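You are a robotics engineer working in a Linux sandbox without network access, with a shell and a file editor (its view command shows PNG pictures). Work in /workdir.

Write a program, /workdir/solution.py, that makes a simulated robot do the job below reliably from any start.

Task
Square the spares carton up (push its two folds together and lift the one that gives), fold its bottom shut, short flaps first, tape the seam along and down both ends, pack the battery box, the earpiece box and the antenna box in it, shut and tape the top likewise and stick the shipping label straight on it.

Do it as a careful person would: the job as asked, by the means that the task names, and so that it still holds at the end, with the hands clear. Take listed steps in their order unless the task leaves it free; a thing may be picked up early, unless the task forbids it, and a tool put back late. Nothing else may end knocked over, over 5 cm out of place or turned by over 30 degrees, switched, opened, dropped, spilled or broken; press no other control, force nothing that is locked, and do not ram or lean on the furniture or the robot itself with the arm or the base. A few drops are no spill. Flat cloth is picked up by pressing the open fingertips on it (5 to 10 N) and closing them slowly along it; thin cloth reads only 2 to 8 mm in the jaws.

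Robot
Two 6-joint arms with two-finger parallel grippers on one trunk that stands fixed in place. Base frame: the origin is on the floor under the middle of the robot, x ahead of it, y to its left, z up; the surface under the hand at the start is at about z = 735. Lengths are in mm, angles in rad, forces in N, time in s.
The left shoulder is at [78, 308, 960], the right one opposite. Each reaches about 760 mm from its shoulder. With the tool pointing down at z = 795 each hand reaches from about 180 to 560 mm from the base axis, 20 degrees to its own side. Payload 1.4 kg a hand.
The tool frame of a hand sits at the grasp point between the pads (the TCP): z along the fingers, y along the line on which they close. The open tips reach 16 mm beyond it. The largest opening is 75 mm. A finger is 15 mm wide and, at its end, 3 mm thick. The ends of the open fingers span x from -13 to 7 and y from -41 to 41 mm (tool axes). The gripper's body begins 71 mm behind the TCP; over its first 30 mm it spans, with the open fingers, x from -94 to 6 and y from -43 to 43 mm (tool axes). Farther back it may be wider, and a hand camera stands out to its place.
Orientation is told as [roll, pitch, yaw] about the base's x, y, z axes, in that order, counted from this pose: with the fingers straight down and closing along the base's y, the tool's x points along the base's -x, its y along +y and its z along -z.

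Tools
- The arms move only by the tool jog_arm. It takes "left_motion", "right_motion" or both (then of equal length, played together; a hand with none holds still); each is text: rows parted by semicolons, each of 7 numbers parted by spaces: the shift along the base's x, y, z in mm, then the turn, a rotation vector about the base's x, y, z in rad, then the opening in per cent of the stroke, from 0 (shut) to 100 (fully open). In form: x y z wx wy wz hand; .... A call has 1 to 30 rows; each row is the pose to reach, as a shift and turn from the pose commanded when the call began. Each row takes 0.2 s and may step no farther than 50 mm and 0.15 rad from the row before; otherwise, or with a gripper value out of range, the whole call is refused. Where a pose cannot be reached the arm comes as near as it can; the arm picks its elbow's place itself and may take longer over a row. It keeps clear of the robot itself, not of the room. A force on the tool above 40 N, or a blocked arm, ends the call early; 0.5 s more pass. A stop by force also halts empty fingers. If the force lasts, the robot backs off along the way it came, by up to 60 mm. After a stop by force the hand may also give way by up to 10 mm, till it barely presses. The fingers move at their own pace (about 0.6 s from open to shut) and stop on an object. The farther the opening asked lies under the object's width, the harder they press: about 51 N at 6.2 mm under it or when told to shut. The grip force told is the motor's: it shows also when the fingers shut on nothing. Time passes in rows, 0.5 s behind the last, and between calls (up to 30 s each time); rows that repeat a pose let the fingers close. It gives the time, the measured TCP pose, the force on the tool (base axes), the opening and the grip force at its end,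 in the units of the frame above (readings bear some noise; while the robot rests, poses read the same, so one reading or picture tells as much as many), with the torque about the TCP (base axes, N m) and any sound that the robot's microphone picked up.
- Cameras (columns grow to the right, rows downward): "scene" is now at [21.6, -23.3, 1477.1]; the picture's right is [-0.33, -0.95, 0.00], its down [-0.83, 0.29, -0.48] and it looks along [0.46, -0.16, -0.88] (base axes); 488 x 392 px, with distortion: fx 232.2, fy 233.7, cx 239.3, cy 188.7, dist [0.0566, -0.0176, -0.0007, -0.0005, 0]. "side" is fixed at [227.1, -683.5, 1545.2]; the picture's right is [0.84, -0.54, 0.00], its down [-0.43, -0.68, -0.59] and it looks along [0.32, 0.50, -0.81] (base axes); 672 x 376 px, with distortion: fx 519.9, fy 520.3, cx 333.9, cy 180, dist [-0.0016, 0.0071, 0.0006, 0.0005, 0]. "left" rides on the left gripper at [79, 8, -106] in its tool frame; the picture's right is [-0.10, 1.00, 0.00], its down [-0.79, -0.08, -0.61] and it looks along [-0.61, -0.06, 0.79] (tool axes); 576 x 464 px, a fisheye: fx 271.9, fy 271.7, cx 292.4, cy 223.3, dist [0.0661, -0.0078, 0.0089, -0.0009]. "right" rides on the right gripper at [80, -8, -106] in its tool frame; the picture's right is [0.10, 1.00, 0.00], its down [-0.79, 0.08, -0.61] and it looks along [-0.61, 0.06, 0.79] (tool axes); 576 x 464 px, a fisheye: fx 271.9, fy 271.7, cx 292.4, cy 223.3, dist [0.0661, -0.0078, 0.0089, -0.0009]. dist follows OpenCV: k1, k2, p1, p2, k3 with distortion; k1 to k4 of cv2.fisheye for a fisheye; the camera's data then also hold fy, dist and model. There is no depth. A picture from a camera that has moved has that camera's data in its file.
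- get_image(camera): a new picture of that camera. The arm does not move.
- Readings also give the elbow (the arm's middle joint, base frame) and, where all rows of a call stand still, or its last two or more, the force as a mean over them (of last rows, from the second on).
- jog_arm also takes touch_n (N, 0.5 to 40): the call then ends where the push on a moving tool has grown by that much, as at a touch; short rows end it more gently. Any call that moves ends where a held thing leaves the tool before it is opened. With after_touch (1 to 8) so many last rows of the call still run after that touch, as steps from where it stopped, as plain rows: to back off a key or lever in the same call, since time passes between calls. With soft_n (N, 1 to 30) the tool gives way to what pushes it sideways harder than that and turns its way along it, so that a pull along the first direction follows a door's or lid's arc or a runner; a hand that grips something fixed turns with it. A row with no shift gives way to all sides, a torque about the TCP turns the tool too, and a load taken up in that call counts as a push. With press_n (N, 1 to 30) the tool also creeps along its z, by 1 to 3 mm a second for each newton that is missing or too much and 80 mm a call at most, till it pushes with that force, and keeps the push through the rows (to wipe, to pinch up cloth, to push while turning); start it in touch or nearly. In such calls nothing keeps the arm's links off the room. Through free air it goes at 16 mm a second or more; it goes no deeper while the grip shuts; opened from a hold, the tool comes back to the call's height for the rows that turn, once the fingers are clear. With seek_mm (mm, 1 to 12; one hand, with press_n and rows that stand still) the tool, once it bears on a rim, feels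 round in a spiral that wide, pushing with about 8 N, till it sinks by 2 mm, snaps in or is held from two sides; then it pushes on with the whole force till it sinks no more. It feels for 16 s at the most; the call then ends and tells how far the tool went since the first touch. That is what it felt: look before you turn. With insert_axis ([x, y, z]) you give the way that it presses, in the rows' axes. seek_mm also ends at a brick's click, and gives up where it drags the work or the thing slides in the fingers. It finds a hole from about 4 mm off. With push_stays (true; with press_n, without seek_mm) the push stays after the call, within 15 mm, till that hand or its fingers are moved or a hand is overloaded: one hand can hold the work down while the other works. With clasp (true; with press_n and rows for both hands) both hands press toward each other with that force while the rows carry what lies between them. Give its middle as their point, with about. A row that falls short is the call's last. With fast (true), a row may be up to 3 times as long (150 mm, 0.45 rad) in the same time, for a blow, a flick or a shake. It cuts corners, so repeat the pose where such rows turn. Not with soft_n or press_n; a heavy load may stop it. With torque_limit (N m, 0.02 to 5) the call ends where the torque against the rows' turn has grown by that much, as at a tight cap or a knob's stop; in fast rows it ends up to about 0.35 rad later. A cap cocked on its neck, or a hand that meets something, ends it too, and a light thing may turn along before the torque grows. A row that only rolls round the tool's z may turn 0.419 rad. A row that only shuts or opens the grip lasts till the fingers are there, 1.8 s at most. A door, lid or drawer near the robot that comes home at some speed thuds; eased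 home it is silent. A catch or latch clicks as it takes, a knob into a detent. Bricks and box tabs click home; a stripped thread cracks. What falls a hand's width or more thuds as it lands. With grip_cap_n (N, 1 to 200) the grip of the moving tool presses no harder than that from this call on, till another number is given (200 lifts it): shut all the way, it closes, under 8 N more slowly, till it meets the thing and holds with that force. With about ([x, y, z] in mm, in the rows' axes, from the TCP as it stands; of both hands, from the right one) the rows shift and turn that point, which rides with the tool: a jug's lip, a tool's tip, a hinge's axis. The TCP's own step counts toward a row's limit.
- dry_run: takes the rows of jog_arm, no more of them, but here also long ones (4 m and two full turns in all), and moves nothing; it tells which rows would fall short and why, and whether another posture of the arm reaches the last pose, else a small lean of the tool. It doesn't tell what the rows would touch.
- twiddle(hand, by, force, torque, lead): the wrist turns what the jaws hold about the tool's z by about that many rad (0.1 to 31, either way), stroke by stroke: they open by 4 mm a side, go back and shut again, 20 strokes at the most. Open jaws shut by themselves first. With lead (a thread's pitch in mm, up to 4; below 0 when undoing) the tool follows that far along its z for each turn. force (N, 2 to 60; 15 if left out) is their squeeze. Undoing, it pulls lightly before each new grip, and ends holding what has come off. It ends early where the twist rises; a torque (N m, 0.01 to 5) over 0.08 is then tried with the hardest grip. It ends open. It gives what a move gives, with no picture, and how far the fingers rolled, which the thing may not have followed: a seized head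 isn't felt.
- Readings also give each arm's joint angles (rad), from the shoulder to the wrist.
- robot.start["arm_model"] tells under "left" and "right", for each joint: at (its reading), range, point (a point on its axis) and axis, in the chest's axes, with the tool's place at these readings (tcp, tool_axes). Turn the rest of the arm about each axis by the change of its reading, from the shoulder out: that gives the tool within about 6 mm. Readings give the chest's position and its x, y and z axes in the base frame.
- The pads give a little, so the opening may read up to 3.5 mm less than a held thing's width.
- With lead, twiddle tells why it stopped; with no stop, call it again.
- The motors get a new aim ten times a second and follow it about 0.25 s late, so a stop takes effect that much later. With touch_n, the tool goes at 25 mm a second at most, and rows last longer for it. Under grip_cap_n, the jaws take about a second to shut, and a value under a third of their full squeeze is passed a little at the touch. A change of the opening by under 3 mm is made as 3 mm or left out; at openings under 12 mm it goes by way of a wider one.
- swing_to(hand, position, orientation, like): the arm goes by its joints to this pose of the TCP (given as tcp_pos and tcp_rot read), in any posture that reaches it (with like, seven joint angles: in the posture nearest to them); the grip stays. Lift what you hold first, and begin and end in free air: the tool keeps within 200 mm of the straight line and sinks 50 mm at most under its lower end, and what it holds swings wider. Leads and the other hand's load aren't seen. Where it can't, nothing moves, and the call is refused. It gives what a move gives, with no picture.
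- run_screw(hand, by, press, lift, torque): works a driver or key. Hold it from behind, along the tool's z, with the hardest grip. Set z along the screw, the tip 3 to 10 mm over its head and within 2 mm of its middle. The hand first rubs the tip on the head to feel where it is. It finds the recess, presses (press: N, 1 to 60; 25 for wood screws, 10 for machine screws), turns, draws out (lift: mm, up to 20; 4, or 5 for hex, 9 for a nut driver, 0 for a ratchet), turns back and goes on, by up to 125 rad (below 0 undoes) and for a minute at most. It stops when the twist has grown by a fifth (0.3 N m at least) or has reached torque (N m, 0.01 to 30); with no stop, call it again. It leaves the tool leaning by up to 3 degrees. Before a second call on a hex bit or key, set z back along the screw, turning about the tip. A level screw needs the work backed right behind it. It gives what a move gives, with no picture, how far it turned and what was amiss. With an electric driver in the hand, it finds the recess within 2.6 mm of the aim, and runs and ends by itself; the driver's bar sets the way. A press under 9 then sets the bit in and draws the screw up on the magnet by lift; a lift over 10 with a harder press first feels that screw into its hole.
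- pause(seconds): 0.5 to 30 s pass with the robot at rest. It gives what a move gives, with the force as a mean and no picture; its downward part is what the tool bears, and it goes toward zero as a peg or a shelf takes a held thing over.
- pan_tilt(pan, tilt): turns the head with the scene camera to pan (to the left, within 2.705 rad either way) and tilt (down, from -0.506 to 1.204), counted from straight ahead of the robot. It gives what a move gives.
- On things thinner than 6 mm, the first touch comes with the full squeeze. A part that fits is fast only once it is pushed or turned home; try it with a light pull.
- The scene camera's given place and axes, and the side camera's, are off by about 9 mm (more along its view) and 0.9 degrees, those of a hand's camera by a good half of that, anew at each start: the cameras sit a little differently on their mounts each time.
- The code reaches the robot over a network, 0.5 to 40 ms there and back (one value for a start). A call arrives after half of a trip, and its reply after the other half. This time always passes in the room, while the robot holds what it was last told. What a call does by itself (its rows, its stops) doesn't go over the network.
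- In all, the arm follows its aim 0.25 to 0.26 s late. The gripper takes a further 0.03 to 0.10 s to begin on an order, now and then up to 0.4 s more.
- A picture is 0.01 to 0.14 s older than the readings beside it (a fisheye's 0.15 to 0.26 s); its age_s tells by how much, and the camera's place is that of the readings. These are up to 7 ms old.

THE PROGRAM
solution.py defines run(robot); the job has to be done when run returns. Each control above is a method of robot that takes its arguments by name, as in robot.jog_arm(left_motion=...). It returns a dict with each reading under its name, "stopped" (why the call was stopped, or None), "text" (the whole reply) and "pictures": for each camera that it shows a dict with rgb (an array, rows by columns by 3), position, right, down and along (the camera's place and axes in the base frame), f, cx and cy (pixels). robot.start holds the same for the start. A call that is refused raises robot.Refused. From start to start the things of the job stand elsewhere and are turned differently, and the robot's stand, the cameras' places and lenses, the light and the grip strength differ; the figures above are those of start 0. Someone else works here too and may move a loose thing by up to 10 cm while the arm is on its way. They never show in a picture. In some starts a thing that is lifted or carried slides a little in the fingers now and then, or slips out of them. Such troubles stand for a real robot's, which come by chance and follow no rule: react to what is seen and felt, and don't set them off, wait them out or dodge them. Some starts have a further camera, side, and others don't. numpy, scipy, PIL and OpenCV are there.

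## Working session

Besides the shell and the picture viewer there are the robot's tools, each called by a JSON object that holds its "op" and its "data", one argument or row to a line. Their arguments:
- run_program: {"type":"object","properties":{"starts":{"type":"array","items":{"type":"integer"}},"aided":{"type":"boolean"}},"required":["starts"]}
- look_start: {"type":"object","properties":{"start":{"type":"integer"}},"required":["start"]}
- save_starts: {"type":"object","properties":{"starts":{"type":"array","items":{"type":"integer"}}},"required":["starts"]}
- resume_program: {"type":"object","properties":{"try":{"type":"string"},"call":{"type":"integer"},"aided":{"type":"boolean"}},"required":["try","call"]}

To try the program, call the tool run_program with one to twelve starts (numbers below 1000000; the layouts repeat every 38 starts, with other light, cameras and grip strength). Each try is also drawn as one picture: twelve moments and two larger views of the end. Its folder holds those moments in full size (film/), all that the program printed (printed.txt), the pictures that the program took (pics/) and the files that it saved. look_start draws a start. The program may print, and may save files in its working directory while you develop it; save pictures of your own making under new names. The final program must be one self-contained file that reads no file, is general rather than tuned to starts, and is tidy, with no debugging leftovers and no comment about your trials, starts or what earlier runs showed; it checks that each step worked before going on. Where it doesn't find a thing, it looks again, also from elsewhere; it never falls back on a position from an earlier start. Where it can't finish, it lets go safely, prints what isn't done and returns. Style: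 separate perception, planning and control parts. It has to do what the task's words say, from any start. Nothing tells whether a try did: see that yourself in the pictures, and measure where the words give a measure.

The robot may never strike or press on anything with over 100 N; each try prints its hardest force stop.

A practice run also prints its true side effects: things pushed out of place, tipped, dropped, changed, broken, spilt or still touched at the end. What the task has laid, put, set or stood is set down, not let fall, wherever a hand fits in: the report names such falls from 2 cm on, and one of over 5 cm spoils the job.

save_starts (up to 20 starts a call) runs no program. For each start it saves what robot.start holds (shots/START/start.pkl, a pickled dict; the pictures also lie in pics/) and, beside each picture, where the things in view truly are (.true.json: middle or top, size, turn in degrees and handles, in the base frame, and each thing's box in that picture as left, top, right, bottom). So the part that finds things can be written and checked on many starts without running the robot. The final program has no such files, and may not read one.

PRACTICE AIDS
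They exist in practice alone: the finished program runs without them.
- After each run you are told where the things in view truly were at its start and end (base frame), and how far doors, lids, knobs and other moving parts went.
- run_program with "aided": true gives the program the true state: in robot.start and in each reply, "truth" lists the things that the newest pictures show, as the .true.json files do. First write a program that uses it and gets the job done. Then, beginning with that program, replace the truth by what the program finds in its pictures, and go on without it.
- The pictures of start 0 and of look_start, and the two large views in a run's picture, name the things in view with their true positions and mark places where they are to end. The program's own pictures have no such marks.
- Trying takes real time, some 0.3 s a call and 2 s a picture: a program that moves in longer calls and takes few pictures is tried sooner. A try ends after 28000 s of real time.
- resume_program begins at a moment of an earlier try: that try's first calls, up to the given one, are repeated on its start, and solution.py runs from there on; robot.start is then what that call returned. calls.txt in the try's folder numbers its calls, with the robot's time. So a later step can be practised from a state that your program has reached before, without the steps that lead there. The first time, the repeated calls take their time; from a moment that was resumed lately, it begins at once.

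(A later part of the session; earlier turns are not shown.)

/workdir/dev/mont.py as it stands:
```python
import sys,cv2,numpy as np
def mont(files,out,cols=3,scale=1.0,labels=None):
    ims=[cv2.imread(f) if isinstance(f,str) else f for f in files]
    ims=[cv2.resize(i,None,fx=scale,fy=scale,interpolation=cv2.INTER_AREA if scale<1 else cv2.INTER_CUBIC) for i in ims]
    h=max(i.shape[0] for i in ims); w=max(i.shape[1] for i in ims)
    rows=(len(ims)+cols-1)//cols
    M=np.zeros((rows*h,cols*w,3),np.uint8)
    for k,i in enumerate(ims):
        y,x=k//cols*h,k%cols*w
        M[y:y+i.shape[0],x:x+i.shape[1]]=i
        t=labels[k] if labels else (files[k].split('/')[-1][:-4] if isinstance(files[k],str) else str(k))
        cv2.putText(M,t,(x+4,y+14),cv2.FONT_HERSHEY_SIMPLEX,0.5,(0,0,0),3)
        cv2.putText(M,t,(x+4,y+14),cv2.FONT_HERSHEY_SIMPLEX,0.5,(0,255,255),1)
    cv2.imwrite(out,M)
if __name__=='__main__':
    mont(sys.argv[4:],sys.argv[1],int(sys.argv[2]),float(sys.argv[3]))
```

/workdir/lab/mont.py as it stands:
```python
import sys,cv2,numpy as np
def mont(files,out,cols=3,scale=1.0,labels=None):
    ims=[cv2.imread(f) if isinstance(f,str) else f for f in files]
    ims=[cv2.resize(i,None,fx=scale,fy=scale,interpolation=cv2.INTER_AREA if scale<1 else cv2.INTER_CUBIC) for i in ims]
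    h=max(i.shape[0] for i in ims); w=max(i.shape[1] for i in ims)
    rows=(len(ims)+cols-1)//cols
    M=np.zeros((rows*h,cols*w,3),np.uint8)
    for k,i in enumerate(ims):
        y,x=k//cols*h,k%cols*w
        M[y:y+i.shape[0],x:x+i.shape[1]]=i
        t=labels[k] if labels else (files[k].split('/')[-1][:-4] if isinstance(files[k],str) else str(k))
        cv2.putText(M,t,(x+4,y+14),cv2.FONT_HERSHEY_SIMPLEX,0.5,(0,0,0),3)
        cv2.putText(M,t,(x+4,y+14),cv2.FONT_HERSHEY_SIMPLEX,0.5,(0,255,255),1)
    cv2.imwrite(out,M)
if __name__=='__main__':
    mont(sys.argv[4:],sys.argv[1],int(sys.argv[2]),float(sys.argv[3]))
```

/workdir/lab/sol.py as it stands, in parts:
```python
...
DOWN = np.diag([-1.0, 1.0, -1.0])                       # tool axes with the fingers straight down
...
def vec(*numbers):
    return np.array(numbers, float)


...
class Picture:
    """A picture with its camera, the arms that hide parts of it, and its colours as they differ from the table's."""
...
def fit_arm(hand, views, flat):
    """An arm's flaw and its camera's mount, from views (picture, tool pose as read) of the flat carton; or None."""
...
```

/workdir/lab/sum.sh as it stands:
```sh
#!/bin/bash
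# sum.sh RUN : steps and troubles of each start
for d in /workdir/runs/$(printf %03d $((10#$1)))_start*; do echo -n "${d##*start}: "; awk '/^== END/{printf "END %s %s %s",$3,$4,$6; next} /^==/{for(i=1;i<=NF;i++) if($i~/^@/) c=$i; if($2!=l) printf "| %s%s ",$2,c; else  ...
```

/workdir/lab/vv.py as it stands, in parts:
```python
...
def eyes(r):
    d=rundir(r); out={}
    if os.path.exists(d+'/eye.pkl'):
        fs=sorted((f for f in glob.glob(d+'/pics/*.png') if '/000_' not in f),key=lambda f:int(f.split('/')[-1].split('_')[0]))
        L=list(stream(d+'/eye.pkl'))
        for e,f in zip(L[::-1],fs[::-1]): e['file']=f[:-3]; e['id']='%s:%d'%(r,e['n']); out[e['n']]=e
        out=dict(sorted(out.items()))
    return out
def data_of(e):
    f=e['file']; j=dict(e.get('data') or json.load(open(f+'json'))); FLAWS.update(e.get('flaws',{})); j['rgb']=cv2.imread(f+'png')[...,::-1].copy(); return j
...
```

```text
truly, at the start (base frame, mm): spares carton middle [371.0, -128.0, 737.0], turned -63.0 degrees; battery box middle [467.0, 143.0, 749.0], turned -66.0 degrees; spares carton inside top [331.0, -148.0, 823.0], turned -63.0 degrees; earpiece box middle [465.0, 250.0, 751.0], turned -78.0 degrees; antenna box middle [334.0, 143.0, 748.0], turned 19.0 degrees; shipping label middle [638.0, 123.0, 810.0], turned -70.0 degrees; spares carton left bottom flap middle [274.0, -136.0, 744.0], turned to 0.0 degrees (shut 90.0, open 0.0); spares carton front bottom flap middle [287.0, -170.0, 737.0], turned to 0.0 degrees (shut 90.0, open 0.0); spares carton left wall middle [355.0, -96.0, 744.0], turned to 2.0 degrees (shut 90.0, open 0.0); spares carton left top flap middle [435.0, -56.0, 744.0], turned to 0.0 degrees (shut 90.0, open 0.0); spares carton front top flap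 middle [455.0, -86.0, 737.0], turned to 0.0 degrees (shut 90.0, open 0.0); spares carton back bottom flap middle [362.0, -322.0, 747.0], turned to 0.0 degrees (shut 90.0, open 0.0); spares carton back wall middle [446.0, -280.0, 747.0], turned to 178.0 degrees (shut 90.0, open 0.0); spares carton back top flap middle [530.0, -238.0, 747.0], turned to 0.0 degrees (shut 90.0, open 0.0); label feeder middle [662.0, 132.0, 772.0], turned -70.0 degrees
truly, at the end (base frame, mm): spares carton middle [549.0, -90.0, 787.0], turned -42.0 degrees; battery box middle [456.0, -199.0, 755.0], turned -45.0 degrees; spares carton inside top [491.0, -154.0, 743.0], turned -42.0 degrees; earpiece box middle [540.0, -118.0, 757.0], turned -42.0 degrees; antenna box middle [489.0, -155.0, 755.0], turned -40.0 degrees; shipping label middle [526.0, -119.0, 840.0], turned -134.0 degrees; red tape gun middle [532.0, -481.0, 764.0], turned 4.0 degrees; spares carton back wall middle [428.0, -214.0, 787.0], turned to 88.3 degrees (shut 90.0, open 0.0); spares carton back top flap middle [457.0, -182.0, 838.0], turned to 90.2 degrees (shut 90.0, open 0.0)
truly, parts that move: spares carton left bottom flap turns from 90 (shut) to 0 (open) degrees: 0 at the start, -1.5 to 147.2 on the way, 89.7 at the end; spares carton front bottom flap turns from 90 (shut) to 0 (open) degrees: 0 at the start, -0.3 to 90.3 on the way, 90 at the end; spares carton left wall turns from 90 (shut) to 0 (open) degrees: 2 at the start, 2 to 135 on the way, 91.7 at the end; spares carton left top flap turns from 90 (shut) to 0 (open) degrees: 0 at the start, 0 to 150 on the way, 91.3 at the end; spares carton front top flap turns from 90 (shut) to 0 (open) degrees: 0 at the start, -3.3 to 90.3 on the way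, 90.3 at the end; spares carton back bottom flap turns from 90 (shut) to 0 (open) degrees: 0 at the start, -11 to 90.3 on the way, 90 at the end; spares carton back wall turns from 90 (shut) to 0 (open) degrees: 178 at the start, 45 to 178 on the way, 88.3 at the end; spares carton back top flap turns from 90 (shut) to 0 (open) degrees: 0 at the start, -2.7 to 90.3 on the way, 90.2 at the end
#85 Trouble: the earpiece box is not between the fingers.

start 134: the program ran to its end; ended at 566 s after 299 calls; force stops 0; side effects: none; picture: runs/113_start134/film.png
truly, at the start (base frame, mm): spares carton middle [418.0, -142.0, 737.0], turned -83.0 degrees; battery box middle [487.0, 196.0, 749.0], turned 176.0 degrees; spares carton inside top [373.0, -147.0, 823.0], turned -83.0 degrees; earpiece box middle [366.0, 75.0, 751.0], turned 65.0 degrees; antenna box middle [625.0, 212.0, 748.0], turned 32.0 degrees; shipping label middle [578.0, 85.0, 810.0], turned -102.0 degrees; spares carton left bottom flap middle [324.0, -118.0, 744.0], turned to 0.0 degrees (shut 90.0, open 0.0); spares carton front bottom flap middle [324.0, -153.0, 737.0], turned to 0.0 degrees (shut 90.0, open 0.0); spares carton left wall middle [413.0, -107.0, 744.0], turned to 2.0 degrees (shut 90.0, open 0.0); spares carton back bottom flap middle [345.0, -322.0, 747.0], turned to 0.0 degrees (shut 90.0, open 0.0); spares carton back wall middle [439.0, -310.0, 747.0], turned to 178.0 degrees (shut 90.0, open 0.0); spares carton right bottom flap middle [354.0, -356.0, 740.0], turned to -0.0 degrees (shut 90.0, open 0.0); spares carton left top flap middle [502.0, -96.0, 744.0], turned to 0.0 degrees (shut 90.0, open 0.0); spares carton front top flap middle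 [511.0, -130.0, 737.0], turned to 0.0 degrees (shut 90.0, open 0.0); spares carton right wall middle [443.0, -345.0, 740.0], turned to 2.0 degrees (shut 90.0, open 0.0); spares carton back top flap middle [532.0, -299.0, 747.0], turned to 0.0 degrees (shut 90.0, open 0.0)
truly, at the end (base frame, mm): spares carton middle [316.0, -35.0, 871.0], turned -36.0 degrees; battery box middle [487.0, 196.0, 749.0], turned 176.0 degrees; spares carton inside top [368.0, 35.0, 916.0], turned -36.0 degrees; earpiece box middle [397.0, 164.0, 751.0], turned 54.0 degrees; antenna box middle [627.0, 218.0, 748.0], turned 32.0 degrees; shipping label middle [578.0, 85.0, 810.0], turned -102.0 degrees; spares carton left bottom flap middle [306.0, 78.0, 918.0], turned to 90.4 degrees (shut 90.0, open 0.0); spares carton back bottom flap middle [404.0, 73.0, 948.0], turned to 53.2 degrees (shut 90.0, open 0.0); spares carton left wall middle [272.0, 105.0, 871.0], turned to 87.7 degrees (shut 90.0, open 0.0); spares carton front bottom flap middle [337.0, -7.0, 948.0], turned to 53.2 degrees (shut 90.0, open 0.0); spares carton back wall middle [424.0, 101.0, 871.0], turned to 92.3 degrees (shut 90.0, open 0.0); spares carton right bottom flap middle [435.0, -13.0, 919.0], turned to 88.9 degrees (shut 90.0, open 0.0); spares carton left top flap middle [272.0, 105.0, 782.0], turned to -0.0 degrees (shut 90.0, open 0.0); spares carton back top flap middle [424.0, 100.0, 778.0], turned to 1.7 degrees (shut 90.0, open 0.0); spares carton right wall middle [468.0, -39.0, 871.0], turned to 87.7 degrees (shut 90.0, open 0.0); spares carton front top flap middle [316.0, -35.0, 778.0], turned to 0.3 degrees (shut 90.0, open 0.0)
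truly, parts that move: spares carton left bottom flap turns from 90 (shut) to 0 (open) degrees: 0 at the start, -1.5 to 149.5 on the way, 90.4 at the end; spares carton front bottom flap turns from 90 (shut) to 0 (open) degrees: 0 at the start, -0.5 to 90.3 on the way, 53.2 at the end; spares carton left wall turns from 90 (shut) to 0 (open) degrees: 2 at the start, 2 to 134.7 on the way, 87.7 at the end; spares carton back bottom flap turns from 90 (shut) to 0 (open) degrees: 0 at the start, -9.1 to 90.3 on the way, 53.2 at the end; spares carton back wall turns from 90 (shut) to 0 (open) degrees: 178 at the start, 45.3 to 178 on the way, 92.3 at the end; spares carton right bottom flap turns from 90 (shut) to 0 (open) degrees: -0 at the start, -0 to 151.2 on the way, 88.9 at the end; spares carton left top flap turns from 90 (shut) to 0 (open) degrees: 0 at the start, 0 to 0 on the way, -0 at the end; spares carton front top flap turns from 90 (shut) to 0 (open) degrees: 0 at the start, -1.6 to 4 on the way, 0.3 at the end
#271 Trouble: the roller does not bear on the carton.
#286 Trouble: the right arm has no room to drag the carton.
#292 Trouble: the right arm has no room to drag the carton.

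start 135: the program ran to its end; ended at 1123 s after 579 calls; force stops 0; side effects: none; picture: runs/113_start135/film.png
truly, at the start (base frame, mm): spares carton middle [405.0, -264.0, 737.0], turned -59.0 degrees; battery box middle [372.0, 123.0, 749.0], turned 168.0 degrees; spares carton inside top [367.0, -287.0, 823.0], turned -59.0 degrees; earpiece box middle [294.0, -25.0, 751.0], turned -20.0 degrees; antenna box middle [491.0, -24.0, 748.0], turned 107.0 degrees; shipping label middle [626.0, 75.0, 810.0], turned -86.0 degrees; spares carton left bottom flap middle [310.0, -280.0, 744.0], turned to 0.0 degrees (shut 90.0, open 0.0); spares carton front bottom flap middle [325.0, -312.0, 737.0], turned to 0.0 degrees (shut 90.0, open 0.0); spares carton left wall middle [387.0, -234.0, 744.0], turned to 2.0 degrees (shut 90.0, open 0.0); spares carton left top flap middle [464.0, -188.0, 744.0], turned to 0.0 degrees (shut 90.0, open 0.0); spares carton front top flap middle [486.0, -216.0, 737.0], turned to 0.0 degrees (shut 90.0, open 0.0); spares carton back bottom flap middle [412.0, -458.0, 747.0], turned to 0.0 degrees (shut 90.0, open 0.0); spares carton back wall middle [492.0, -410.0, 747.0], turned to 178.0 degrees (shut 90.0, open 0.0); spares carton right bottom flap middle [433.0, -486.0, 740.0], turned to -0.0 degrees (shut 90.0, open 0.0); spares carton back top flap middle [573.0, -362.0, 747.0], turned to 0.0 degrees (shut 90.0, open 0.0)
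truly, at the end (base frame, mm): spares carton middle [540.0, -122.0, 787.0], turned -43.0 degrees; battery box middle [449.0, -236.0, 755.0], turned 137.0 degrees; spares carton inside top [481.0, -186.0, 743.0], turned -43.0 degrees; earpiece box middle [535.0, -155.0, 757.0], turned -41.0 degrees; antenna box middle [472.0, -183.0, 755.0], turned 140.0 degrees; shipping label middle [514.0, -151.0, 840.0], turned -134.0 degrees; red tape gun middle [514.0, -598.0, 764.0], turned 15.0 degrees; spares carton back wall middle [423.0, -250.0, 787.0], turned to 90.6 degrees (shut 90.0, open 0.0); spares carton back top flap middle [452.0, -219.0, 838.0], turned to 90.2 degrees (shut 90.0, open 0.0); spares carton right top flap middle [539.0, -240.0, 834.0], turned to 90.0 degrees (shut 90.0, open 0.0); spares carton right wall middle [571.0, -269.0, 787.0], turned to 89.4 degrees (shut 90.0, open 0.0); spares carton back bottom flap middle [452.0, -219.0, 737.0], turned to 90.0 degrees (shut 90.0, open 0.0)
truly, parts that move: spares carton left bottom flap turns from 90 (shut) to 0 (open) degrees: 0 at the start, -1.5 to 148.2 on the way, 89.7 at the end; spares carton front bottom flap turns from 90 (shut) to 0 (open) degrees: 0 at the start, -0.1 to 90.3 on the way, 90 at the end; spares carton left wall turns from 90 (shut) to 0 (open) degrees: 2 at the start, 2 to 135 on the way, 89.4 at the end; spares carton left top flap turns from 90 (shut) to 0 (open) degrees: 0 at the start, 0 to 139.4 on the way, 90 at the end; spares carton front top flap turns from 90 (shut) to 0 (open) degrees: 0 at the start, -2.6 to 90.3 on the way, 90.3 at the end; spares carton back bottom flap turns from 90 (shut) to 0 (open) degrees: 0 at the start, -10.2 to 90.3 on the way, 90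 at the end; spares carton back wall turns from 90 (shut) to 0 (open) degrees: 178 at the start, 45 to 178 on the way, 90.6 at the end; spares carton right bottom flap turns from 90 (shut) to 0 (open) degrees: -0 at the start, -0 to 148 on the way, 89.7 at the end
#380 Trouble: the antenna box is not between the fingers.
#393 Trouble: the antenna box is not between the fingers.

start 136: the program ran to its end; ended at 1077 s after 547 calls; force stops 0; side effects: none; picture: runs/113_start136/film.png
truly, at the start (base frame, mm): spares carton middle [389.0, -172.0, 737.0], turned -84.0 degrees; battery box middle [391.0, 19.0, 749.0], turned 104.0 degrees; spares carton inside top [345.0, -176.0, 823.0], turned -84.0 degrees; earpiece box middle [530.0, 144.0, 751.0], turned -97.0 degrees; antenna box middle [401.0, 154.0, 748.0], turned 104.0 degrees; shipping label middle [634.0, 22.0, 810.0], turned -104.0 degrees; spares carton front bottom flap middle [296.0, -181.0, 737.0], turned to 0.0 degrees (shut 90.0, open 0.0); spares carton left bottom flap middle [296.0, -145.0, 744.0], turned to 0.0 degrees (shut 90.0, open 0.0); spares carton left wall middle [386.0, -137.0, 744.0], turned to 2.0 degrees (shut 90.0, open 0.0); spares carton back bottom flap middle [312.0, -350.0, 747.0], turned to 0.0 degrees (shut 90.0, open 0.0); spares carton back wall middle [406.0, -341.0, 747.0], turned to 178.0 degrees (shut 90.0, open 0.0); spares carton right bottom flap middle [320.0, -384.0, 740.0], turned to -0.0 degrees (shut 90.0, open 0.0); spares carton right wall middle [409.0, -376.0, 740.0], turned to 2.0 degrees (shut 90.0, open 0.0); spares carton left top flap middle [475.0, -128.0, 744.0], turned to 0.0 degrees (shut 90.0, open 0.0); spares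 carton front top flap middle [483.0, -163.0, 737.0], turned to 0.0 degrees (shut 90.0, open 0.0); spares carton back top flap middle [499.0, -332.0, 747.0], turned to 0.0 degrees (shut 90.0, open 0.0)
truly, at the end (base frame, mm): spares carton middle [541.0, -128.0, 787.0], turned -44.0 degrees; battery box middle [446.0, -240.0, 755.0], turned 136.0 degrees; spares carton inside top [481.0, -191.0, 743.0], turned -44.0 degrees; earpiece box middle [534.0, -159.0, 757.0], turned -44.0 degrees; antenna box middle [474.0, -192.0, 755.0], turned 138.0 degrees; shipping label middle [518.0, -158.0, 840.0], turned -135.0 degrees; spares carton back wall middle [421.0, -254.0, 787.0], turned to 90.2 degrees (shut 90.0, open 0.0); spares carton back top flap middle [451.0, -223.0, 838.0], turned to 90.3 degrees (shut 90.0, open 0.0); red tape gun middle [595.0, -540.0, 764.0], turned 7.0 degrees; spares carton right top flap middle [537.0, -246.0, 833.0], turned to 91.9 degrees (shut 90.0, open 0.0); spares carton right wall middle [569.0, -276.0, 787.0], turned to 89.8 degrees (shut 90.0, open 0.0); spares carton back bottom flap middle [451.0, -223.0, 737.0], turned to 90.0 degrees (shut 90.0, open 0.0)
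truly, parts that move: spares carton front bottom flap turns from 90 (shut) to 0 (open) degrees: 0 at the start, -0.2 to 90.3 on the way, 90 at the end; spares carton left bottom flap turns from 90 (shut) to 0 (open) degrees: 0 at the start, -1.5 to 145.5 on the way, 89.7 at the end; spares carton left wall turns from 90 (shut) to 0 (open) degrees: 2 at the start, 2 to 135 on the way, 89.8 at the end; spares carton back bottom flap turns from 90 (shut) to 0 (open) degrees: 0 at the start, -10.5 to 90.3 on the way, 90 at the end; spares carton back wall turns from 90 (shut) to 0 (open) degrees: 178 at the start, 45 to 178 on the way, 90.2 at the end; spares carton right bottom flap turns from 90 (shut) to 0 (open) degrees: -0 at the start, -0 to 141.3 on the way, 89.7 at the end; spares carton right wall turns from 90 (shut) to 0 (open) degrees: 2 at the start, 2 to 135 on the way, 89.8 at the end; spares carton left top flap turns from 90 (shut) to 0 (open) degrees: 0 at the start, 0 to 149.4 on the way, 91.5 at the end

start 139: the program ran to its end; ended at 1081 s after 549 calls; force stops 0; side effects: none; picture: runs/113_start139/film.png
truly, at the start (base frame, mm): spares carton middle [384.0, -200.0, 737.0], turned -78.0 degrees; battery box middle [434.0, 163.0, 749.0], turned 146.0 degrees; spares carton inside top [341.0, -210.0, 823.0], turned -78.0 degrees; earpiece box middle [438.0, 7.0, 751.0], turned -88.0 degrees; antenna box middle [310.0, 36.0, 748.0], turned -66.0 degrees; shipping label middle [594.0, 106.0, 810.0], turned -94.0 degrees; spares carton left bottom flap middle [289.0, -185.0, 744.0], turned to 0.0 degrees (shut 90.0, open 0.0); spares carton front bottom flap middle [293.0, -220.0, 737.0], turned to 0.0 degrees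 (shut 90.0, open 0.0); spares carton left wall middle [377.0, -166.0, 744.0], turned to 2.0 degrees (shut 90.0, open 0.0); spares carton back bottom flap middle [329.0, -386.0, 747.0], turned to 0.0 degrees (shut 90.0, open 0.0); spares carton back wall middle [421.0, -366.0, 747.0], turned to 178.0 degrees (shut 90.0, open 0.0); spares carton left top flap middle [465.0, -147.0, 744.0], turned to 0.0 degrees (shut 90.0, open 0.0); spares carton front top flap middle [476.0, -180.0, 737.0], turned to 0.0 degrees (shut 90.0, open 0.0); spares carton right bottom flap middle [341.0, -420.0, 740.0], turned to -0.0 degrees (shut 90.0, open 0.0); spares carton back top flap middle [513.0, -346.0, 747.0], turned to 0.0 degrees (shut 90.0, open 0.0); label feeder middle [620.0, 104.0, 772.0], turned -94.0 degrees
truly, at the end (base frame, mm): spares carton middle [535.0, -123.0, 787.0], turned -43.0 degrees; battery box middle [446.0, -239.0, 755.0], turned 137.0 degrees; spares carton inside top [476.0, -186.0, 743.0], turned -43.0 degrees; earpiece box middle [518.0, -148.0, 756.0], turned -37.0 degrees; antenna box middle [469.0, -187.0, 755.0], turned -40.0 degrees; shipping label middle [513.0, -162.0, 840.0], turned -133.0 degrees; red tape gun middle [483.0, -556.0, 764.0], turned 4.0 degrees; spares carton back wall middle [421.0, -254.0, 787.0], turned to 91.6 degrees (shut 90.0, open 0.0); spares carton back top flap middle [450.0, -222.0, 838.0], turned to 90.2 degrees (shut 90.0, open 0.0); spares carton right top flap middle [535.0, -242.0, 834.0], turned to 90.0 degrees (shut 90.0, open 0.0); spares carton right wall middle [567.0, -271.0, 787.0], turned to 88.4 degrees (shut 90.0, open 0.0); spares carton back bottom flap middle [450.0, -222.0, 737.0], turned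 to 90.0 degrees (shut 90.0, open 0.0)
truly, parts that move: spares carton left bottom flap turns from 90 (shut) to 0 (open) degrees: 0 at the start, -0.7 to 145.5 on the way, 89.7 at the end; spares carton front bottom flap turns from 90 (shut) to 0 (open) degrees: 0 at the start, -0.2 to 90.3 on the way, 90 at the end; spares carton left wall turns from 90 (shut) to 0 (open) degrees: 2 at the start, 2 to 135 on the way, 88.4 at the end; spares carton back bottom flap turns from 90 (shut) to 0 (open) degrees: 0 at the start, -11 to 90.3 on the way, 90 at the end; spares carton back wall turns from 90 (shut) to 0 (open) degrees: 178 at the start, 45 to 178 on the way, 91.6 at the end; spares carton left top flap turns from 90 (shut) to 0 (open) degrees: 0 at the start, 0 to 145.4 on the way, 90 at the end; spares carton front top flap turns from 90 (shut) to 0 (open) degrees: 0 at the start, -1.7 to 90.3 on the way, 90.3 at the end; spares carton right bottom flap turns from 90 (shut) to 0 (open) degrees: -0 at the start, -0 to 148.5 on the way, 89.7 at the end

start 140: the program ran to its end; ended at 1193 s after 626 calls; force stops 0; side effects: none; picture: runs/113_start140/film.png
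truly, at the start (base frame, mm): spares carton middle [500.0, -195.0, 737.0], turned -90.0 degrees; battery box middle [347.0, 57.0, 749.0], turned 64.0 degrees; spares carton inside top [455.0, -195.0, 823.0], turned -90.0 degrees; earpiece box middle [548.0, -11.0, 751.0], turned -172.0 degrees; antenna box middle [541.0, 149.0, 748.0], turned 157.0 degrees; shipping label middle [650.0, 50.0, 810.0], turned -90.0 degrees; spares carton left bottom flap middle [410.0, -160.0, 744.0], turned to 0.0 degrees (shut 90.0, open 0.0); spares carton front bottom flap middle [406.0, -195.0, 737.0], turned to 0.0 degrees (shut 90.0, open 0.0); spares carton left wall middle [500.0, -160.0, 744.0], turned to 2.0 degrees (shut 90.0, open 0.0); spares carton back bottom flap middle [406.0, -365.0, 747.0], turned to 0.0 degrees (shut 90.0, open 0.0); spares carton right bottom flap middle [410.0, -400.0, 740.0], turned to -0.0 degrees (shut 90.0, open 0.0); spares carton back wall middle [500.0, -365.0, 747.0], turned to 178.0 degrees (shut 90.0, open 0.0); spares carton left top flap middle [590.0, -160.0, 744.0], turned to 0.0 degrees (shut 90.0, open 0.0); spares carton front top flap middle [594.0, -195.0, 737.0], turned to 0.0 degrees (shut 90.0, open 0.0); spares carton right wall middle [500.0, -400.0, 740.0], turned to 2.0 degrees (shut 90.0, open 0.0); spares carton back top flap middle [594.0, -365.0, 747.0], turned to 0.0 degrees (shut 90.0, open 0.0)
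truly, at the end (base frame, mm): spares carton middle [540.0, -116.0, 787.0], turned -43.0 degrees; battery box middle [452.0, -233.0, 755.0], turned 137.0 degrees; spares carton inside top [480.0, -179.0, 743.0], turned -43.0 degrees; earpiece box middle [530.0, -150.0, 757.0], turned 144.0 degrees; antenna box middle [479.0, -181.0, 755.0], turned 139.0 degrees; shipping label middle [516.0, -148.0, 840.0], turned -134.0 degrees; red tape gun middle [514.0, -616.0, 764.0], turned 11.0 degrees; spares carton back wall middle [425.0, -246.0, 787.0], turned to 92.1 degrees (shut 90.0, open 0.0); spares carton back top flap middle [455.0, -215.0, 838.0], turned to 90.2 degrees (shut 90.0, open 0.0); spares carton right top flap middle [539.0, -236.0, 833.0], turned to 91.0 degrees (shut 90.0, open 0.0); spares carton right wall middle [571.0, -265.0, 787.0], turned to 87.9 degrees (shut 90.0, open 0.0); spares carton back bottom flap middle [455.0, -215.0, 737.0], turned to 90.0 degrees (shut 90.0, open 0.0)
truly, parts that move: spares carton left bottom flap turns from 90 (shut) to 0 (open) degrees: 0 at the start, -0.8 to 150.1 on the way, 89.7 at the end; spares carton front bottom flap turns from 90 (shut) to 0 (open) degrees: 0 at the start, -0.2 to 90.3 on the way, 90 at the end; spares carton left wall turns from 90 (shut) to 0 (open) degrees: 2 at the start, 2 to 135 on the way, 87.9 at the end; spares carton back bottom flap turns from 90 (shut) to 0 (open) degrees: 0 at the start, -8 to 90.3 on the way, 90 at the end; spares carton right bottom flap turns from 90 (shut) to 0 (open) degrees: -0 at the start, -0 to 149.9 on the way, 89.7 at the end; spares carton back wall turns from 90 (shut) to 0 (open) degrees: 178 at the start, 45 to 178 on the way, 92.1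 at the end; spares carton left top flap turns from 90 (shut) to 0 (open) degrees: 0 at the start, -0.1 to 150.5 on the way, 91.7 at the end; spares carton front top flap turns from 90 (shut) to 0 (open) degrees: 0 at the start, -1.6 to 90.3 on the way, 90.1 at the end
#351 Trouble: the battery box is not between the fingers.

start 142: the program ran to its end; ended at 1174 s after 561 calls; force stops 0; side effects: none; picture: runs/113_start142/film.png
truly, at the start (base frame, mm): spares carton middle [432.0, -117.0, 737.0], turned -75.0 degrees; battery box middle [319.0, 130.0, 749.0], turned -111.0 degrees; spares carton inside top [389.0, -129.0, 823.0], turned -75.0 degrees; earpiece box middle [474.0, 83.0, 751.0], turned -88.0 degrees; antenna box middle [442.0, 235.0, 748.0], turned -121.0 degrees; shipping label middle [644.0, 165.0, 810.0], turned -118.0 degrees; spares carton left bottom flap middle [336.0, -107.0, 744.0], turned to 0.0 degrees (shut 90.0, open 0.0); spares carton front bottom flap middle [342.0, -142.0, 737.0], turned to 0.0 degrees (shut 90.0, open 0.0); spares carton left wall middle [423.0, -83.0, 744.0], turned to 2.0 degrees (shut 90.0, open 0.0); spares carton back bottom flap middle [387.0, -306.0, 747.0], turned to 0.0 degrees (shut 90.0, open 0.0); spares carton left top flap middle [510.0, -59.0, 744.0], turned to 0.0 degrees (shut 90.0, open 0.0); spares carton front top flap middle [523.0, -92.0, 737.0], turned to 0.0 degrees (shut 90.0, open 0.0); spares carton back wall middle [477.0, -281.0, 747.0], turned to 178.0 degrees (shut 90.0, open 0.0); spares carton right bottom flap middle [400.0, -338.0, 740.0], turned to -0.0 degrees (shut 90.0, open 0.0); spares carton right wall middle [486.0, -315.0, 740.0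], turned to 2.0 degrees (shut 90.0, open 0.0); spares carton back top flap middle [568.0, -256.0, 747.0], turned to 0.0 degrees (shut 90.0, open 0.0)
truly, at the end (base frame, mm): spares carton middle [545.0, -95.0, 787.0], turned -43.0 degrees; battery box middle [451.0, -206.0, 755.0], turned -44.0 degrees; spares carton inside top [486.0, -159.0, 743.0], turned -43.0 degrees; earpiece box middle [534.0, -123.0, 757.0], turned -43.0 degrees; antenna box middle [490.0, -166.0, 755.0], turned 137.0 degrees; shipping label middle [517.0, -125.0, 840.0], turned -133.0 degrees; red tape gun middle [512.0, -491.0, 764.0], turned 11.0 degrees; spares carton back wall middle [425.0, -221.0, 787.0], turned to 89.3 degrees (shut 90.0, open 0.0); spares carton back top flap middle [455.0, -189.0, 838.0], turned to 90.2 degrees (shut 90.0, open 0.0); spares carton right top flap middle [543.0, -211.0, 834.0], turned to 90.0 degrees (shut 90.0, open 0.0)
truly, parts that move: spares carton left bottom flap turns from 90 (shut) to 0 (open) degrees: 0 at the start, -1.4 to 150.7 on the way, 89.7 at the end; spares carton front bottom flap turns from 90 (shut) to 0 (open) degrees: 0 at the start, -0.2 to 90.3 on the way, 90 at the end; spares carton left wall turns from 90 (shut) to 0 (open) degrees: 2 at the start, 2 to 135 on the way, 90.7 at the end; spares carton back bottom flap turns from 90 (shut) to 0 (open) degrees: 0 at the start, -11.1 to 90.3 on the way, 90 at the end; spares carton left top flap turns from 90 (shut) to 0 (open) degrees: 0 at the start, 0 to 148 on the way, 90.2 at the end; spares carton front top flap turns from 90 (shut) to 0 (open) degrees: 0 at the start, -2.7 to 90.3 on the way, 90.3 at the end; spares carton back wall turns from 90 (shut) to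 0 (open) degrees: 178 at the start, 45 to 178 on the way, 89.3 at the end; spares carton right bottom flap turns from 90 (shut) to 0 (open) degrees: -0 at the start, -0 to 150.9 on the way, 89.7 at the end

start 143: the program ran to its end; ended at 1086 s after 538 calls; force stops 0; side effects: none; picture: runs/113_start143/film.png
truly, at the start (base frame, mm): spares carton middle [474.0, -96.0, 737.0], turned -81.0 degrees; battery box middle [420.0, 120.0, 749.0], turned 82.0 degrees; spares carton inside top [430.0, -103.0, 823.0], turned -81.0 degrees; earpiece box middle [531.0, 117.0, 751.0], turned 64.0 degrees; antenna box middle [405.0, 250.0, 748.0], turned 76.0 degrees; shipping label middle [672.0, 184.0, 810.0], turned -61.0 degrees; spares carton left bottom flap middle [380.0, -75.0, 744.0], turned to 0.0 degrees (shut 90.0, open 0.0); spares carton front bottom flap middle [382.0, -110.0, 737.0], turned to 0.0 degrees (shut 90.0, open 0.0); spares carton left wall middle [469.0, -61.0, 744.0], turned to 2.0 degrees (shut 90.0, open 0.0); spares carton back bottom flap middle [408.0, -278.0, 747.0], turned to 0.0 degrees (shut 90.0, open 0.0); spares carton right bottom flap middle [417.0, -312.0, 740.0], turned to -0.0 degrees (shut 90.0, open 0.0); spares carton back wall middle [501.0, -263.0, 747.0], turned to 178.0 degrees (shut 90.0, open 0.0); spares carton left top flap middle [558.0, -47.0, 744.0], turned to 0.0 degrees (shut 90.0, open 0.0); spares carton front top flap middle [567.0, -81.0, 737.0], turned to 0.0 degrees (shut 90.0, open 0.0); spares carton right wall middle [506.0, -298.0, 740.0], turned to 2.0 degrees (shut 90.0, open 0.0); spares carton back top flap middle [593.0, -249.0, 747.0], turned to 0.0 degrees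 (shut 90.0, open 0.0)
truly, at the end (base frame, mm): spares carton middle [545.0, -92.0, 787.0], turned -43.0 degrees; battery box middle [454.0, -206.0, 755.0], turned 137.0 degrees; spares carton inside top [485.0, -155.0, 743.0], turned -43.0 degrees; earpiece box middle [540.0, -125.0, 757.0], turned -43.0 degrees; antenna box middle [490.0, -164.0, 755.0], turned -39.0 degrees; shipping label middle [522.0, -130.0, 840.0], turned -136.0 degrees; red tape gun middle [525.0, -479.0, 764.0], turned 14.0 degrees; spares carton back wall middle [429.0, -221.0, 787.0], turned to 91.4 degrees (shut 90.0, open 0.0); spares carton back top flap middle [458.0, -190.0, 838.0], turned to 90.2 degrees (shut 90.0, open 0.0); spares carton right top flap middle [543.0, -211.0, 834.0], turned to 90.0 degrees (shut 90.0, open 0.0)
truly, parts that move: spares carton left bottom flap turns from 90 (shut) to 0 (open) degrees: 0 at the start, -0.2 to 147.3 on the way, 89.7 at the end; spares carton front bottom flap turns from 90 (shut) to 0 (open) degrees: 0 at the start, -0.3 to 90.3 on the way, 90 at the end; spares carton left wall turns from 90 (shut) to 0 (open) degrees: 2 at the start, 2 to 135 on the way, 88.6 at the end; spares carton back bottom flap turns from 90 (shut) to 0 (open) degrees: 0 at the start, -10.9 to 90.3 on the way, 90 at the end; spares carton right bottom flap turns from 90 (shut) to 0 (open) degrees: -0 at the start, -0 to 147.5 on the way, 89.7 at the end; spares carton back wall turns from 90 (shut) to 0 (open) degrees: 178 at the start, 45 to 178 on the way, 91.4 at the end; spares carton left top flap turns from 90 (shut) to 0 (open) degrees: 0 at the start, 0 to 147.5 on the way, 90 at the end; spares carton front top flap turns from 90 (shut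) to 0 (open) degrees: 0 at the start, -2 to 90.3 on the way, 90.3 at the end

start 144: the program ran to its end; ended at 1045 s after 535 calls; force stops 0; side effects: none; picture: runs/113_start144/film.png
truly, at the start (base frame, mm): spares carton middle [378.0, -159.0, 737.0], turned -68.0 degrees; battery box middle [296.0, 177.0, 749.0], turned -69.0 degrees; spares carton inside top [336.0, -175.0, 823.0], turned -68.0 degrees; earpiece box middle [503.0, 55.0, 751.0], turned -156.0 degrees; antenna box middle [541.0, 181.0, 748.0], turned -9.0 degrees; shipping label middle [608.0, 64.0, 810.0], turned -104.0 degrees; spares carton left wall middle [365.0, -126.0, 744.0], turned to 2.0 degrees (shut 90.0, open 0.0); spares carton left bottom flap middle [281.0, -159.0, 744.0], turned to 0.0 degrees (shut 90.0, open 0.0); spares carton front bottom flap middle [290.0, -193.0, 737.0], turned to 0.0 degrees (shut 90.0, open 0.0); spares carton left top flap middle [448.0, -93.0, 744.0], turned to 0.0 degrees (shut 90.0, open 0.0); spares carton front top flap middle [465.0, -124.0, 737.0], turned to 0.0 degrees (shut 90.0, open 0.0); spares carton back wall middle [440.0, -317.0, 747.0], turned to 178.0 degrees (shut 90.0, open 0.0); spares carton back bottom flap middle [353.0, -351.0, 747.0], turned to 0.0 degrees (shut 90.0, open 0.0); spares carton back top flap middle [527.0, -282.0, 747.0], turned to 0.0 degrees (shut 90.0, open 0.0); label feeder middle [633.0, 58.0, 772.0], turned -104.0 degrees; red tape gun middle [532.0, -525.0, 764.0], turned 27.0 degrees
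truly, at the end (base frame, mm): spares carton middle [536.0, -103.0, 787.0], turned -44.0 degrees; battery box middle [447.0, -220.0, 755.0], turned -44.0 degrees; spares carton inside top [476.0, -166.0, 743.0], turned -44.0 degrees; earpiece box middle [533.0, -138.0, 757.0], turned 137.0 degrees; antenna box middle [472.0, -170.0, 755.0], turned -43.0 degrees; shipping label middle [511.0, -136.0, 840.0], turned -134.0 degrees; red tape gun middle [537.0, -527.0, 764.0], turned 27.0 degrees; spares carton back wall middle [421.0, -233.0, 787.0], turned to 92.3 degrees (shut 90.0, open 0.0); spares carton back top flap middle [451.0, -202.0, 838.0], turned to 90.2 degrees (shut 90.0, open 0.0); spares carton right top flap middle [535.0, -224.0, 834.0], turned to 90.4 degrees (shut 90.0, open 0.0); spares carton right wall middle [567.0, -252.0, 787.0], turned to 87.7 degrees (shut 90.0, open 0.0)
truly, parts that move: spares carton left wall turns from 90 (shut) to 0 (open) degrees: 2 at the start, 2 to 135 on the way, 87.7 at the end; spares carton left bottom flap turns from 90 (shut) to 0 (open) degrees: 0 at the start, -0.4 to 151 on the way, 89.7 at the end; spares carton front bottom flap turns from 90 (shut) to 0 (open) degrees: 0 at the start, -0.2 to 90.3 on the way, 90 at the end; spares carton left top flap turns from 90 (shut) to 0 (open) degrees: 0 at the start, 0 to 151.2 on the way, 92.1 at the end; spares carton front top flap turns from 90 (shut) to 0 (open) degrees: 0 at the start, -1.6 to 90.3 on the way, 90.3 at the end; spares carton back wall turns from 90 (shut) to 0 (open) degrees: 178 at the start, 45 to 178 on the way, 92.3 at the end; spares carton back bottom flap turns from 90 (shut) to 0 (open) degrees: 0 at the start, -10 to 90.3 on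 the way, 90 at the end; spares carton back top flap turns from 90 (shut) to 0 (open) degrees: 0 at the start, -2.8 to 90.3 on the way, 90.2 at the end
```

```bash
cd /workdir && export OMP_NUM_THREADS=1 PYTHONPATH=$PYTHONPATH:lab:tmp && lab/sum.sh 113 | sed -E 's/( @[0-9]+)+ \|/ |/g' | cut -c1-700; cat > lab/cal.py <<'EOF'
"""cal.py RUN/START.. : arm calibration residuals"""
from vv import *
def sets(r):
    E=[e for e in eyes(r).values() if e['cam']!='scene' and e['who'].startswith('survey')]
    out=[]
    for e in E:
        if out and out[-1][-1]['cam']==e['cam'] and e['n']-out[-1][-1]['n']<=3: out[-1].append(e)
        else: out.append([e])
    return [s for s in out if len(s)>2]
def views_of(s):
    V=[]; sh=[]
    for e in s:
        st=e['state']; h=e['cam']
        P=Picture(data_of(e),e['arms'],e['mount'],np.median(sh[:10],0) if len(sh)>2 else None); sh.append(P.shade)
        V.append((P,(vec(*st[h+'_tcp_pos']),Rotation.from_euler('xyz',st[h+'_tcp_rot']).as_matrix()@DOWN)))
    return V
if __name__=='__main__':
  ls=S.least_squares; tf=S.trace_flat
  for r in sys.argv[1:]:
    for s in sets(r):
        V=views_of(s); got={}; T=[]
        def ls2(f,x,**k):
            res=ls(f,x,**k); got['r']=res; return res
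        def tf2(p,f):
            t=tf(p,f); T.append(t); return t
        S.least_squares=ls2; S.trace_flat=tf2
        out=S.fit_arm(s[0]['cam'],V,s[0]['things']['carton'])
        txt=''
        if 'r' in got:
            f=got['r'].fun*9; i=0
            for t in T:
                if t is None: txt+='   -- '; continue
                n=len(t[0]); txt+=' %4.1f '%np.sqrt((f[i:i+n]**2).mean()); i+=n
            txt+='| std %.1f max|x| %.1f tips %s'%(f[:i].std(),np.abs(got['r'].x).max(),(f[i+15:]/9))
        print(r,s[0]['cam'][0],'OK  ' if out else 'FAIL',txt or [t is not None for t in T])
EOF
python3 lab/cal.py 113/1038 109/71
```

```text
1038: @0 [the left arm could not be measured.] @36 [the left arm could not be measured.] @62 [the left arm could not be measured.] END @88 t97 real109
128: | 1@66 | 2@77 | 3@147 | 4@156 @165 @175 @183 @193 [the fingertips slipped off the front flap.] | 5@206 [the fingertips slipped off the carton.] | 6@284 | 7@330 | 8@407 [the right flap does not give.] @414 [the right flap does not give.] @420 @427 [the right flap does not give.] END @431 t806 real895
129: | 1@66 | 2@77 | 3@168 | 4@177 | 5@227 | 6@287 | 7@333 | 8@410 | 9@460 | 10@519 | 11@545 @555 END @557 t1065 real1218
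130: | 1@66 | 2@77 [the earpiece box is not between the fingers.] | 3@148 | 4@157 | 5@206 | 6@265 | 7@311 | 8@388 | 9@446 | 10@506 | 11@532 @542 END @544 t1059 real1238
134: | 1@66 | 2@87 | 3@173 | 4@182 | 5@231 [the roller does not bear on the carton.] @284 [the right arm has no room to drag the carton.] @290 [the right arm has no room to drag the carton.] @296 [the right arm has no room to drag the carton.] END @298 t564 real620
135: | 1@66 | 2@77 | 3@147 | 4@156 | 5@205 | 6@266 | 7@312 @333 @369 [the antenna box is not between the fingers.] @384 [the antenna box is not between the fingers.] | 8@422 | 9@480 | 10@540 | 11@566 @576 END @578 t1120 real1279
136: | 1@66 | 2@77 | 3@147 | 4@156 | 5@205 | 6@266 | 7@312 | 8@389 | 9@447 | 10@508 | 11@534 @544 END @546 t1074 real1233
139: | 1@66 | 2@77 | 3@158 | 4@167 | 5@216 | 6@276 | 7@322 | 8@399 | 9@449 | 10@510 | 11@536 @546 END @548 t1078 real1257
140: | 1@66 | 2@77 | 3@158 | 4@167 | 5@216 | 6@280 | 7@326 [the battery box is not between the fingers.] | 8@466 | 9@524 | 10@587 | 11@613 @623 END @625 t1190 real1298
142: | 1@66 | 2@77 | 3@136 | 4@145 | 5@211 | 6@271 | 7@317 | 8@394 | 9@460 | 10@520 | 11@548 @558 END @560 t1171 real1306
143: | 1@66 | 2@77 | 3@131 | 4@140 | 5@189 | 6@249 | 7@295 | 8@372 | 9@438 | 10@499 | 11@525 @535 END @537 t1083 real1245
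144: | 1@66 | 2@77 | 3@136 | 4@145 | 5@194 | 6@256 | 7@302 | 8@379 | 9@437 | 10@496 | 11@522 @532 END @534 t1042 real1164
113/1038 l FAIL   5.0   1.6   1.6   1.8   4.0   6.3   2.4   1.4   1.7   3.2 | std 3.0 max|x| 3.4 tips [ 2.4 -0.4 -2.3 -1.7]
113/1038 l FAIL   5.3   1.7   3.2   2.9   3.0   6.1   2.2   1.9   1.6   4.3 | std 3.3 max|x| 3.2 tips [ 1.9 -1.1 -2.7 -1.6]
113/1038 l FAIL   5.1   2.0   2.7   3.1   3.9   4.7   0.8   2.3   1.6   4.5 | std 3.1 max|x| 3.1 tips [ 2.5 -0.6 -2.4 -1.4]
109/71 l OK     1.7   3.7   3.9   2.6   1.4   3.2   3.1   2.5   0.8   4.8 | std 2.9 max|x| 2.1 tips [ 4.1 -1.8 -1.6 -1.5]
109/71 r FAIL   3.1   2.9   4.1   2.0   2.2   4.5   4.0   2.6   2.0   1.6 | std 3.0 max|x| 1.4 tips [-0.8  0.2 -0.2 -0. ]
109/71 r OK     2.8   1.4   2.9   3.2   2.2   1.4   2.1   3.8   2.8   1.8 | std 2.5 max|x| 1.4 tips [-0.9  0.3  0.1 -0.4]
```

```bash
cd /workdir && export OMP_NUM_THREADS=1 PYTHONPATH=$PYTHONPATH:lab:tmp && sed -i "s/txt+='| std %.1f max|x| %.1f tips %s'%(f\[:i\].std(),np.abs(got\['r'\].x).max(),(f\[i+15:\]\/9))/txt+='| std %.1f max|x| %.1f (%d) tips %s'%(f[:i].std(),np.abs(got['r'].x).max(),np.abs(got['r'].x).argmax(),(f[i+15:]\/9))/" lab/cal.py && (python3 lab/cal.py 113/128 113/129 113/130 113/134 113/135 113/136 > tmp/a.txt & python3 lab/cal.py 113/1038 113/139 113/140 113/142 113/143 113/144 > tmp/b.txt; wait; cat tmp/a.txt tmp/b.txt)
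```

```text
113/128 l OK     2.9   1.5   1.6   1.1   2.4   1.2   1.1   1.3   1.5   1.5 | std 1.7 max|x| 1.2 (12) tips [ 0.1 -0.3  0.3 -0.3]
113/128 r OK     1.6   2.0   2.2   1.2   1.0   2.3   1.4   1.3   1.5   1.0 | std 1.6 max|x| 2.0 (6) tips [-0.6 -1.  -0.7 -0.5]
113/129 l OK     4.2   2.1   2.2   1.8   3.0   1.6   3.0   2.3   2.2   2.3 | std 2.6 max|x| 2.1 (11) tips [ 1.8 -2.4 -1.1 -1.3]
113/129 r OK     1.7   2.3   2.8   1.5   2.8   1.6   3.0   2.7   1.3   2.7 | std 2.3 max|x| 2.3 (6) tips [-0.1 -1.  -0.3 -1.1]
113/130 l OK     5.2   1.7   2.2   1.4   1.3   1.9   2.8   3.0   2.0   2.9 | std 2.6 max|x| 2.9 (12) tips [ 0.9 -1.2 -1.  -1. ]
113/130 r OK     1.4   2.6   1.6   1.9   2.6   1.8   1.2   1.8   3.9   3.0 | std 2.2 max|x| 0.8 (12) tips [-0.7  0.6 -0.1 -0.6]
113/134 l OK     3.2   0.9   2.8   1.6   1.8   1.2   2.6   1.2   2.0   2.8 | std 2.1 max|x| 1.9 (9) tips [ 1.5  0.  -1.2 -1.3]
113/134 r OK     3.1   2.6   2.6   2.1   3.2   2.7   1.4   1.5   1.7   2.9 | std 2.4 max|x| 2.1 (9) tips [-0.1 -0.3  0.9 -0.3]
113/135 l OK     1.3   1.2   1.9   1.6   1.9   0.8   1.2   1.6   1.5   1.4 | std 1.4 max|x| 1.9 (12) tips [ 0.4 -0.2 -0.3 -1.2]
113/135 r OK     2.1   1.1   1.1   1.5   1.4   1.2   2.0   1.4   1.3   2.1 | std 1.5 max|x| 1.8 (10) tips [ 0.4 -0.  -0.9 -0.2]
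113/136 l OK     2.3   3.3   1.8   1.3   2.2   2.9   3.4   2.1   1.3   1.8 | std 2.3 max|x| 1.2 (13) tips [ 0.9 -0.6 -0.3 -0.6]
113/136 r OK     1.4   1.3   1.4   1.7   1.6   2.0   1.2   1.6   1.5   1.9 | std 1.6 max|x| 2.9 (10) tips [-0.4 -0.7 -0.5 -0.6]
113/1038 l FAIL   5.0   1.6   1.6   1.8   4.0   6.3   2.4   1.4   1.7   3.2 | std 3.0 max|x| 3.4 (9) tips [ 2.4 -0.4 -2.3 -1.7]
113/1038 l FAIL   5.3   1.7   3.2   2.9   3.0   6.1   2.2   1.9   1.6   4.3 | std 3.3 max|x| 3.2 (9) tips [ 1.9 -1.1 -2.7 -1.6]
113/1038 l FAIL   5.1   2.0   2.7   3.1   3.9   4.7   0.8   2.3   1.6   4.5 | std 3.1 max|x| 3.1 (9) tips [ 2.5 -0.6 -2.4 -1.4]
113/139 l OK     2.5   1.7   1.3   1.2   1.1   1.6   1.3   1.3   1.4   1.5 | std 1.5 max|x| 1.7 (10) tips [-0.4 -1.1  0.2 -0.3]
113/139 r OK     1.4   1.9   2.0   1.1   2.3   1.6   2.1   1.6   1.8   1.8 | std 1.8 max|x| 1.4 (12) tips [ 0.1 -0.7 -0.2 -0.2]
113/140 l OK     1.0   1.6   1.4   1.2   1.1   2.7   1.2   1.2   1.7   1.3 | std 1.5 max|x| 1.2 (13) tips [ 1.2 -0.1 -1.9 -0.7]
113/140 r OK     2.6   1.2   1.1   1.7   1.4   2.0   2.3   2.0   1.5   2.0 | std 1.8 max|x| 1.2 (2) tips [ 0.2 -0.9  0.   0.2]
113/142 l OK     3.4   1.3   1.5   2.2   2.2   1.8   1.3   1.6   2.3   1.6 | std 1.9 max|x| 2.6 (11) tips [ 0.9 -0.9 -0.5 -0.2]
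113/142 r OK     2.0   1.7   1.2   2.3   1.4   1.3   2.0   2.7   2.5   1.3 | std 1.9 max|x| 1.0 (10) tips [ 0.4 -1.5 -0.3 -0.1]
113/143 l OK     1.2   1.3   1.0   1.0   0.9   1.6   1.2   1.4   1.3   1.2 | std 1.2 max|x| 1.3 (11) tips [ 0.  -0.6 -1.  -0.4]
113/143 r OK     1.5   1.1   1.7   3.2   1.1   1.5   1.3   1.2   1.3   1.6 | std 1.6 max|x| 1.2 (9) tips [-0.5 -0.6  0.6 -0.6]
113/144 l OK     2.9   1.1   1.6   2.5   2.9   3.5   1.0   1.7   1.2   2.7 | std 2.2 max|x| 3.3 (12) tips [-0.5 -0.6 -1.  -1.1]
113/144 r OK     2.7   0.9   2.3   1.7   1.3   3.9   1.6   2.5   2.4   2.8 | std 2.3 max|x| 1.4 (13) tips [-0.  -0.5 -0.1 -0.1]
```

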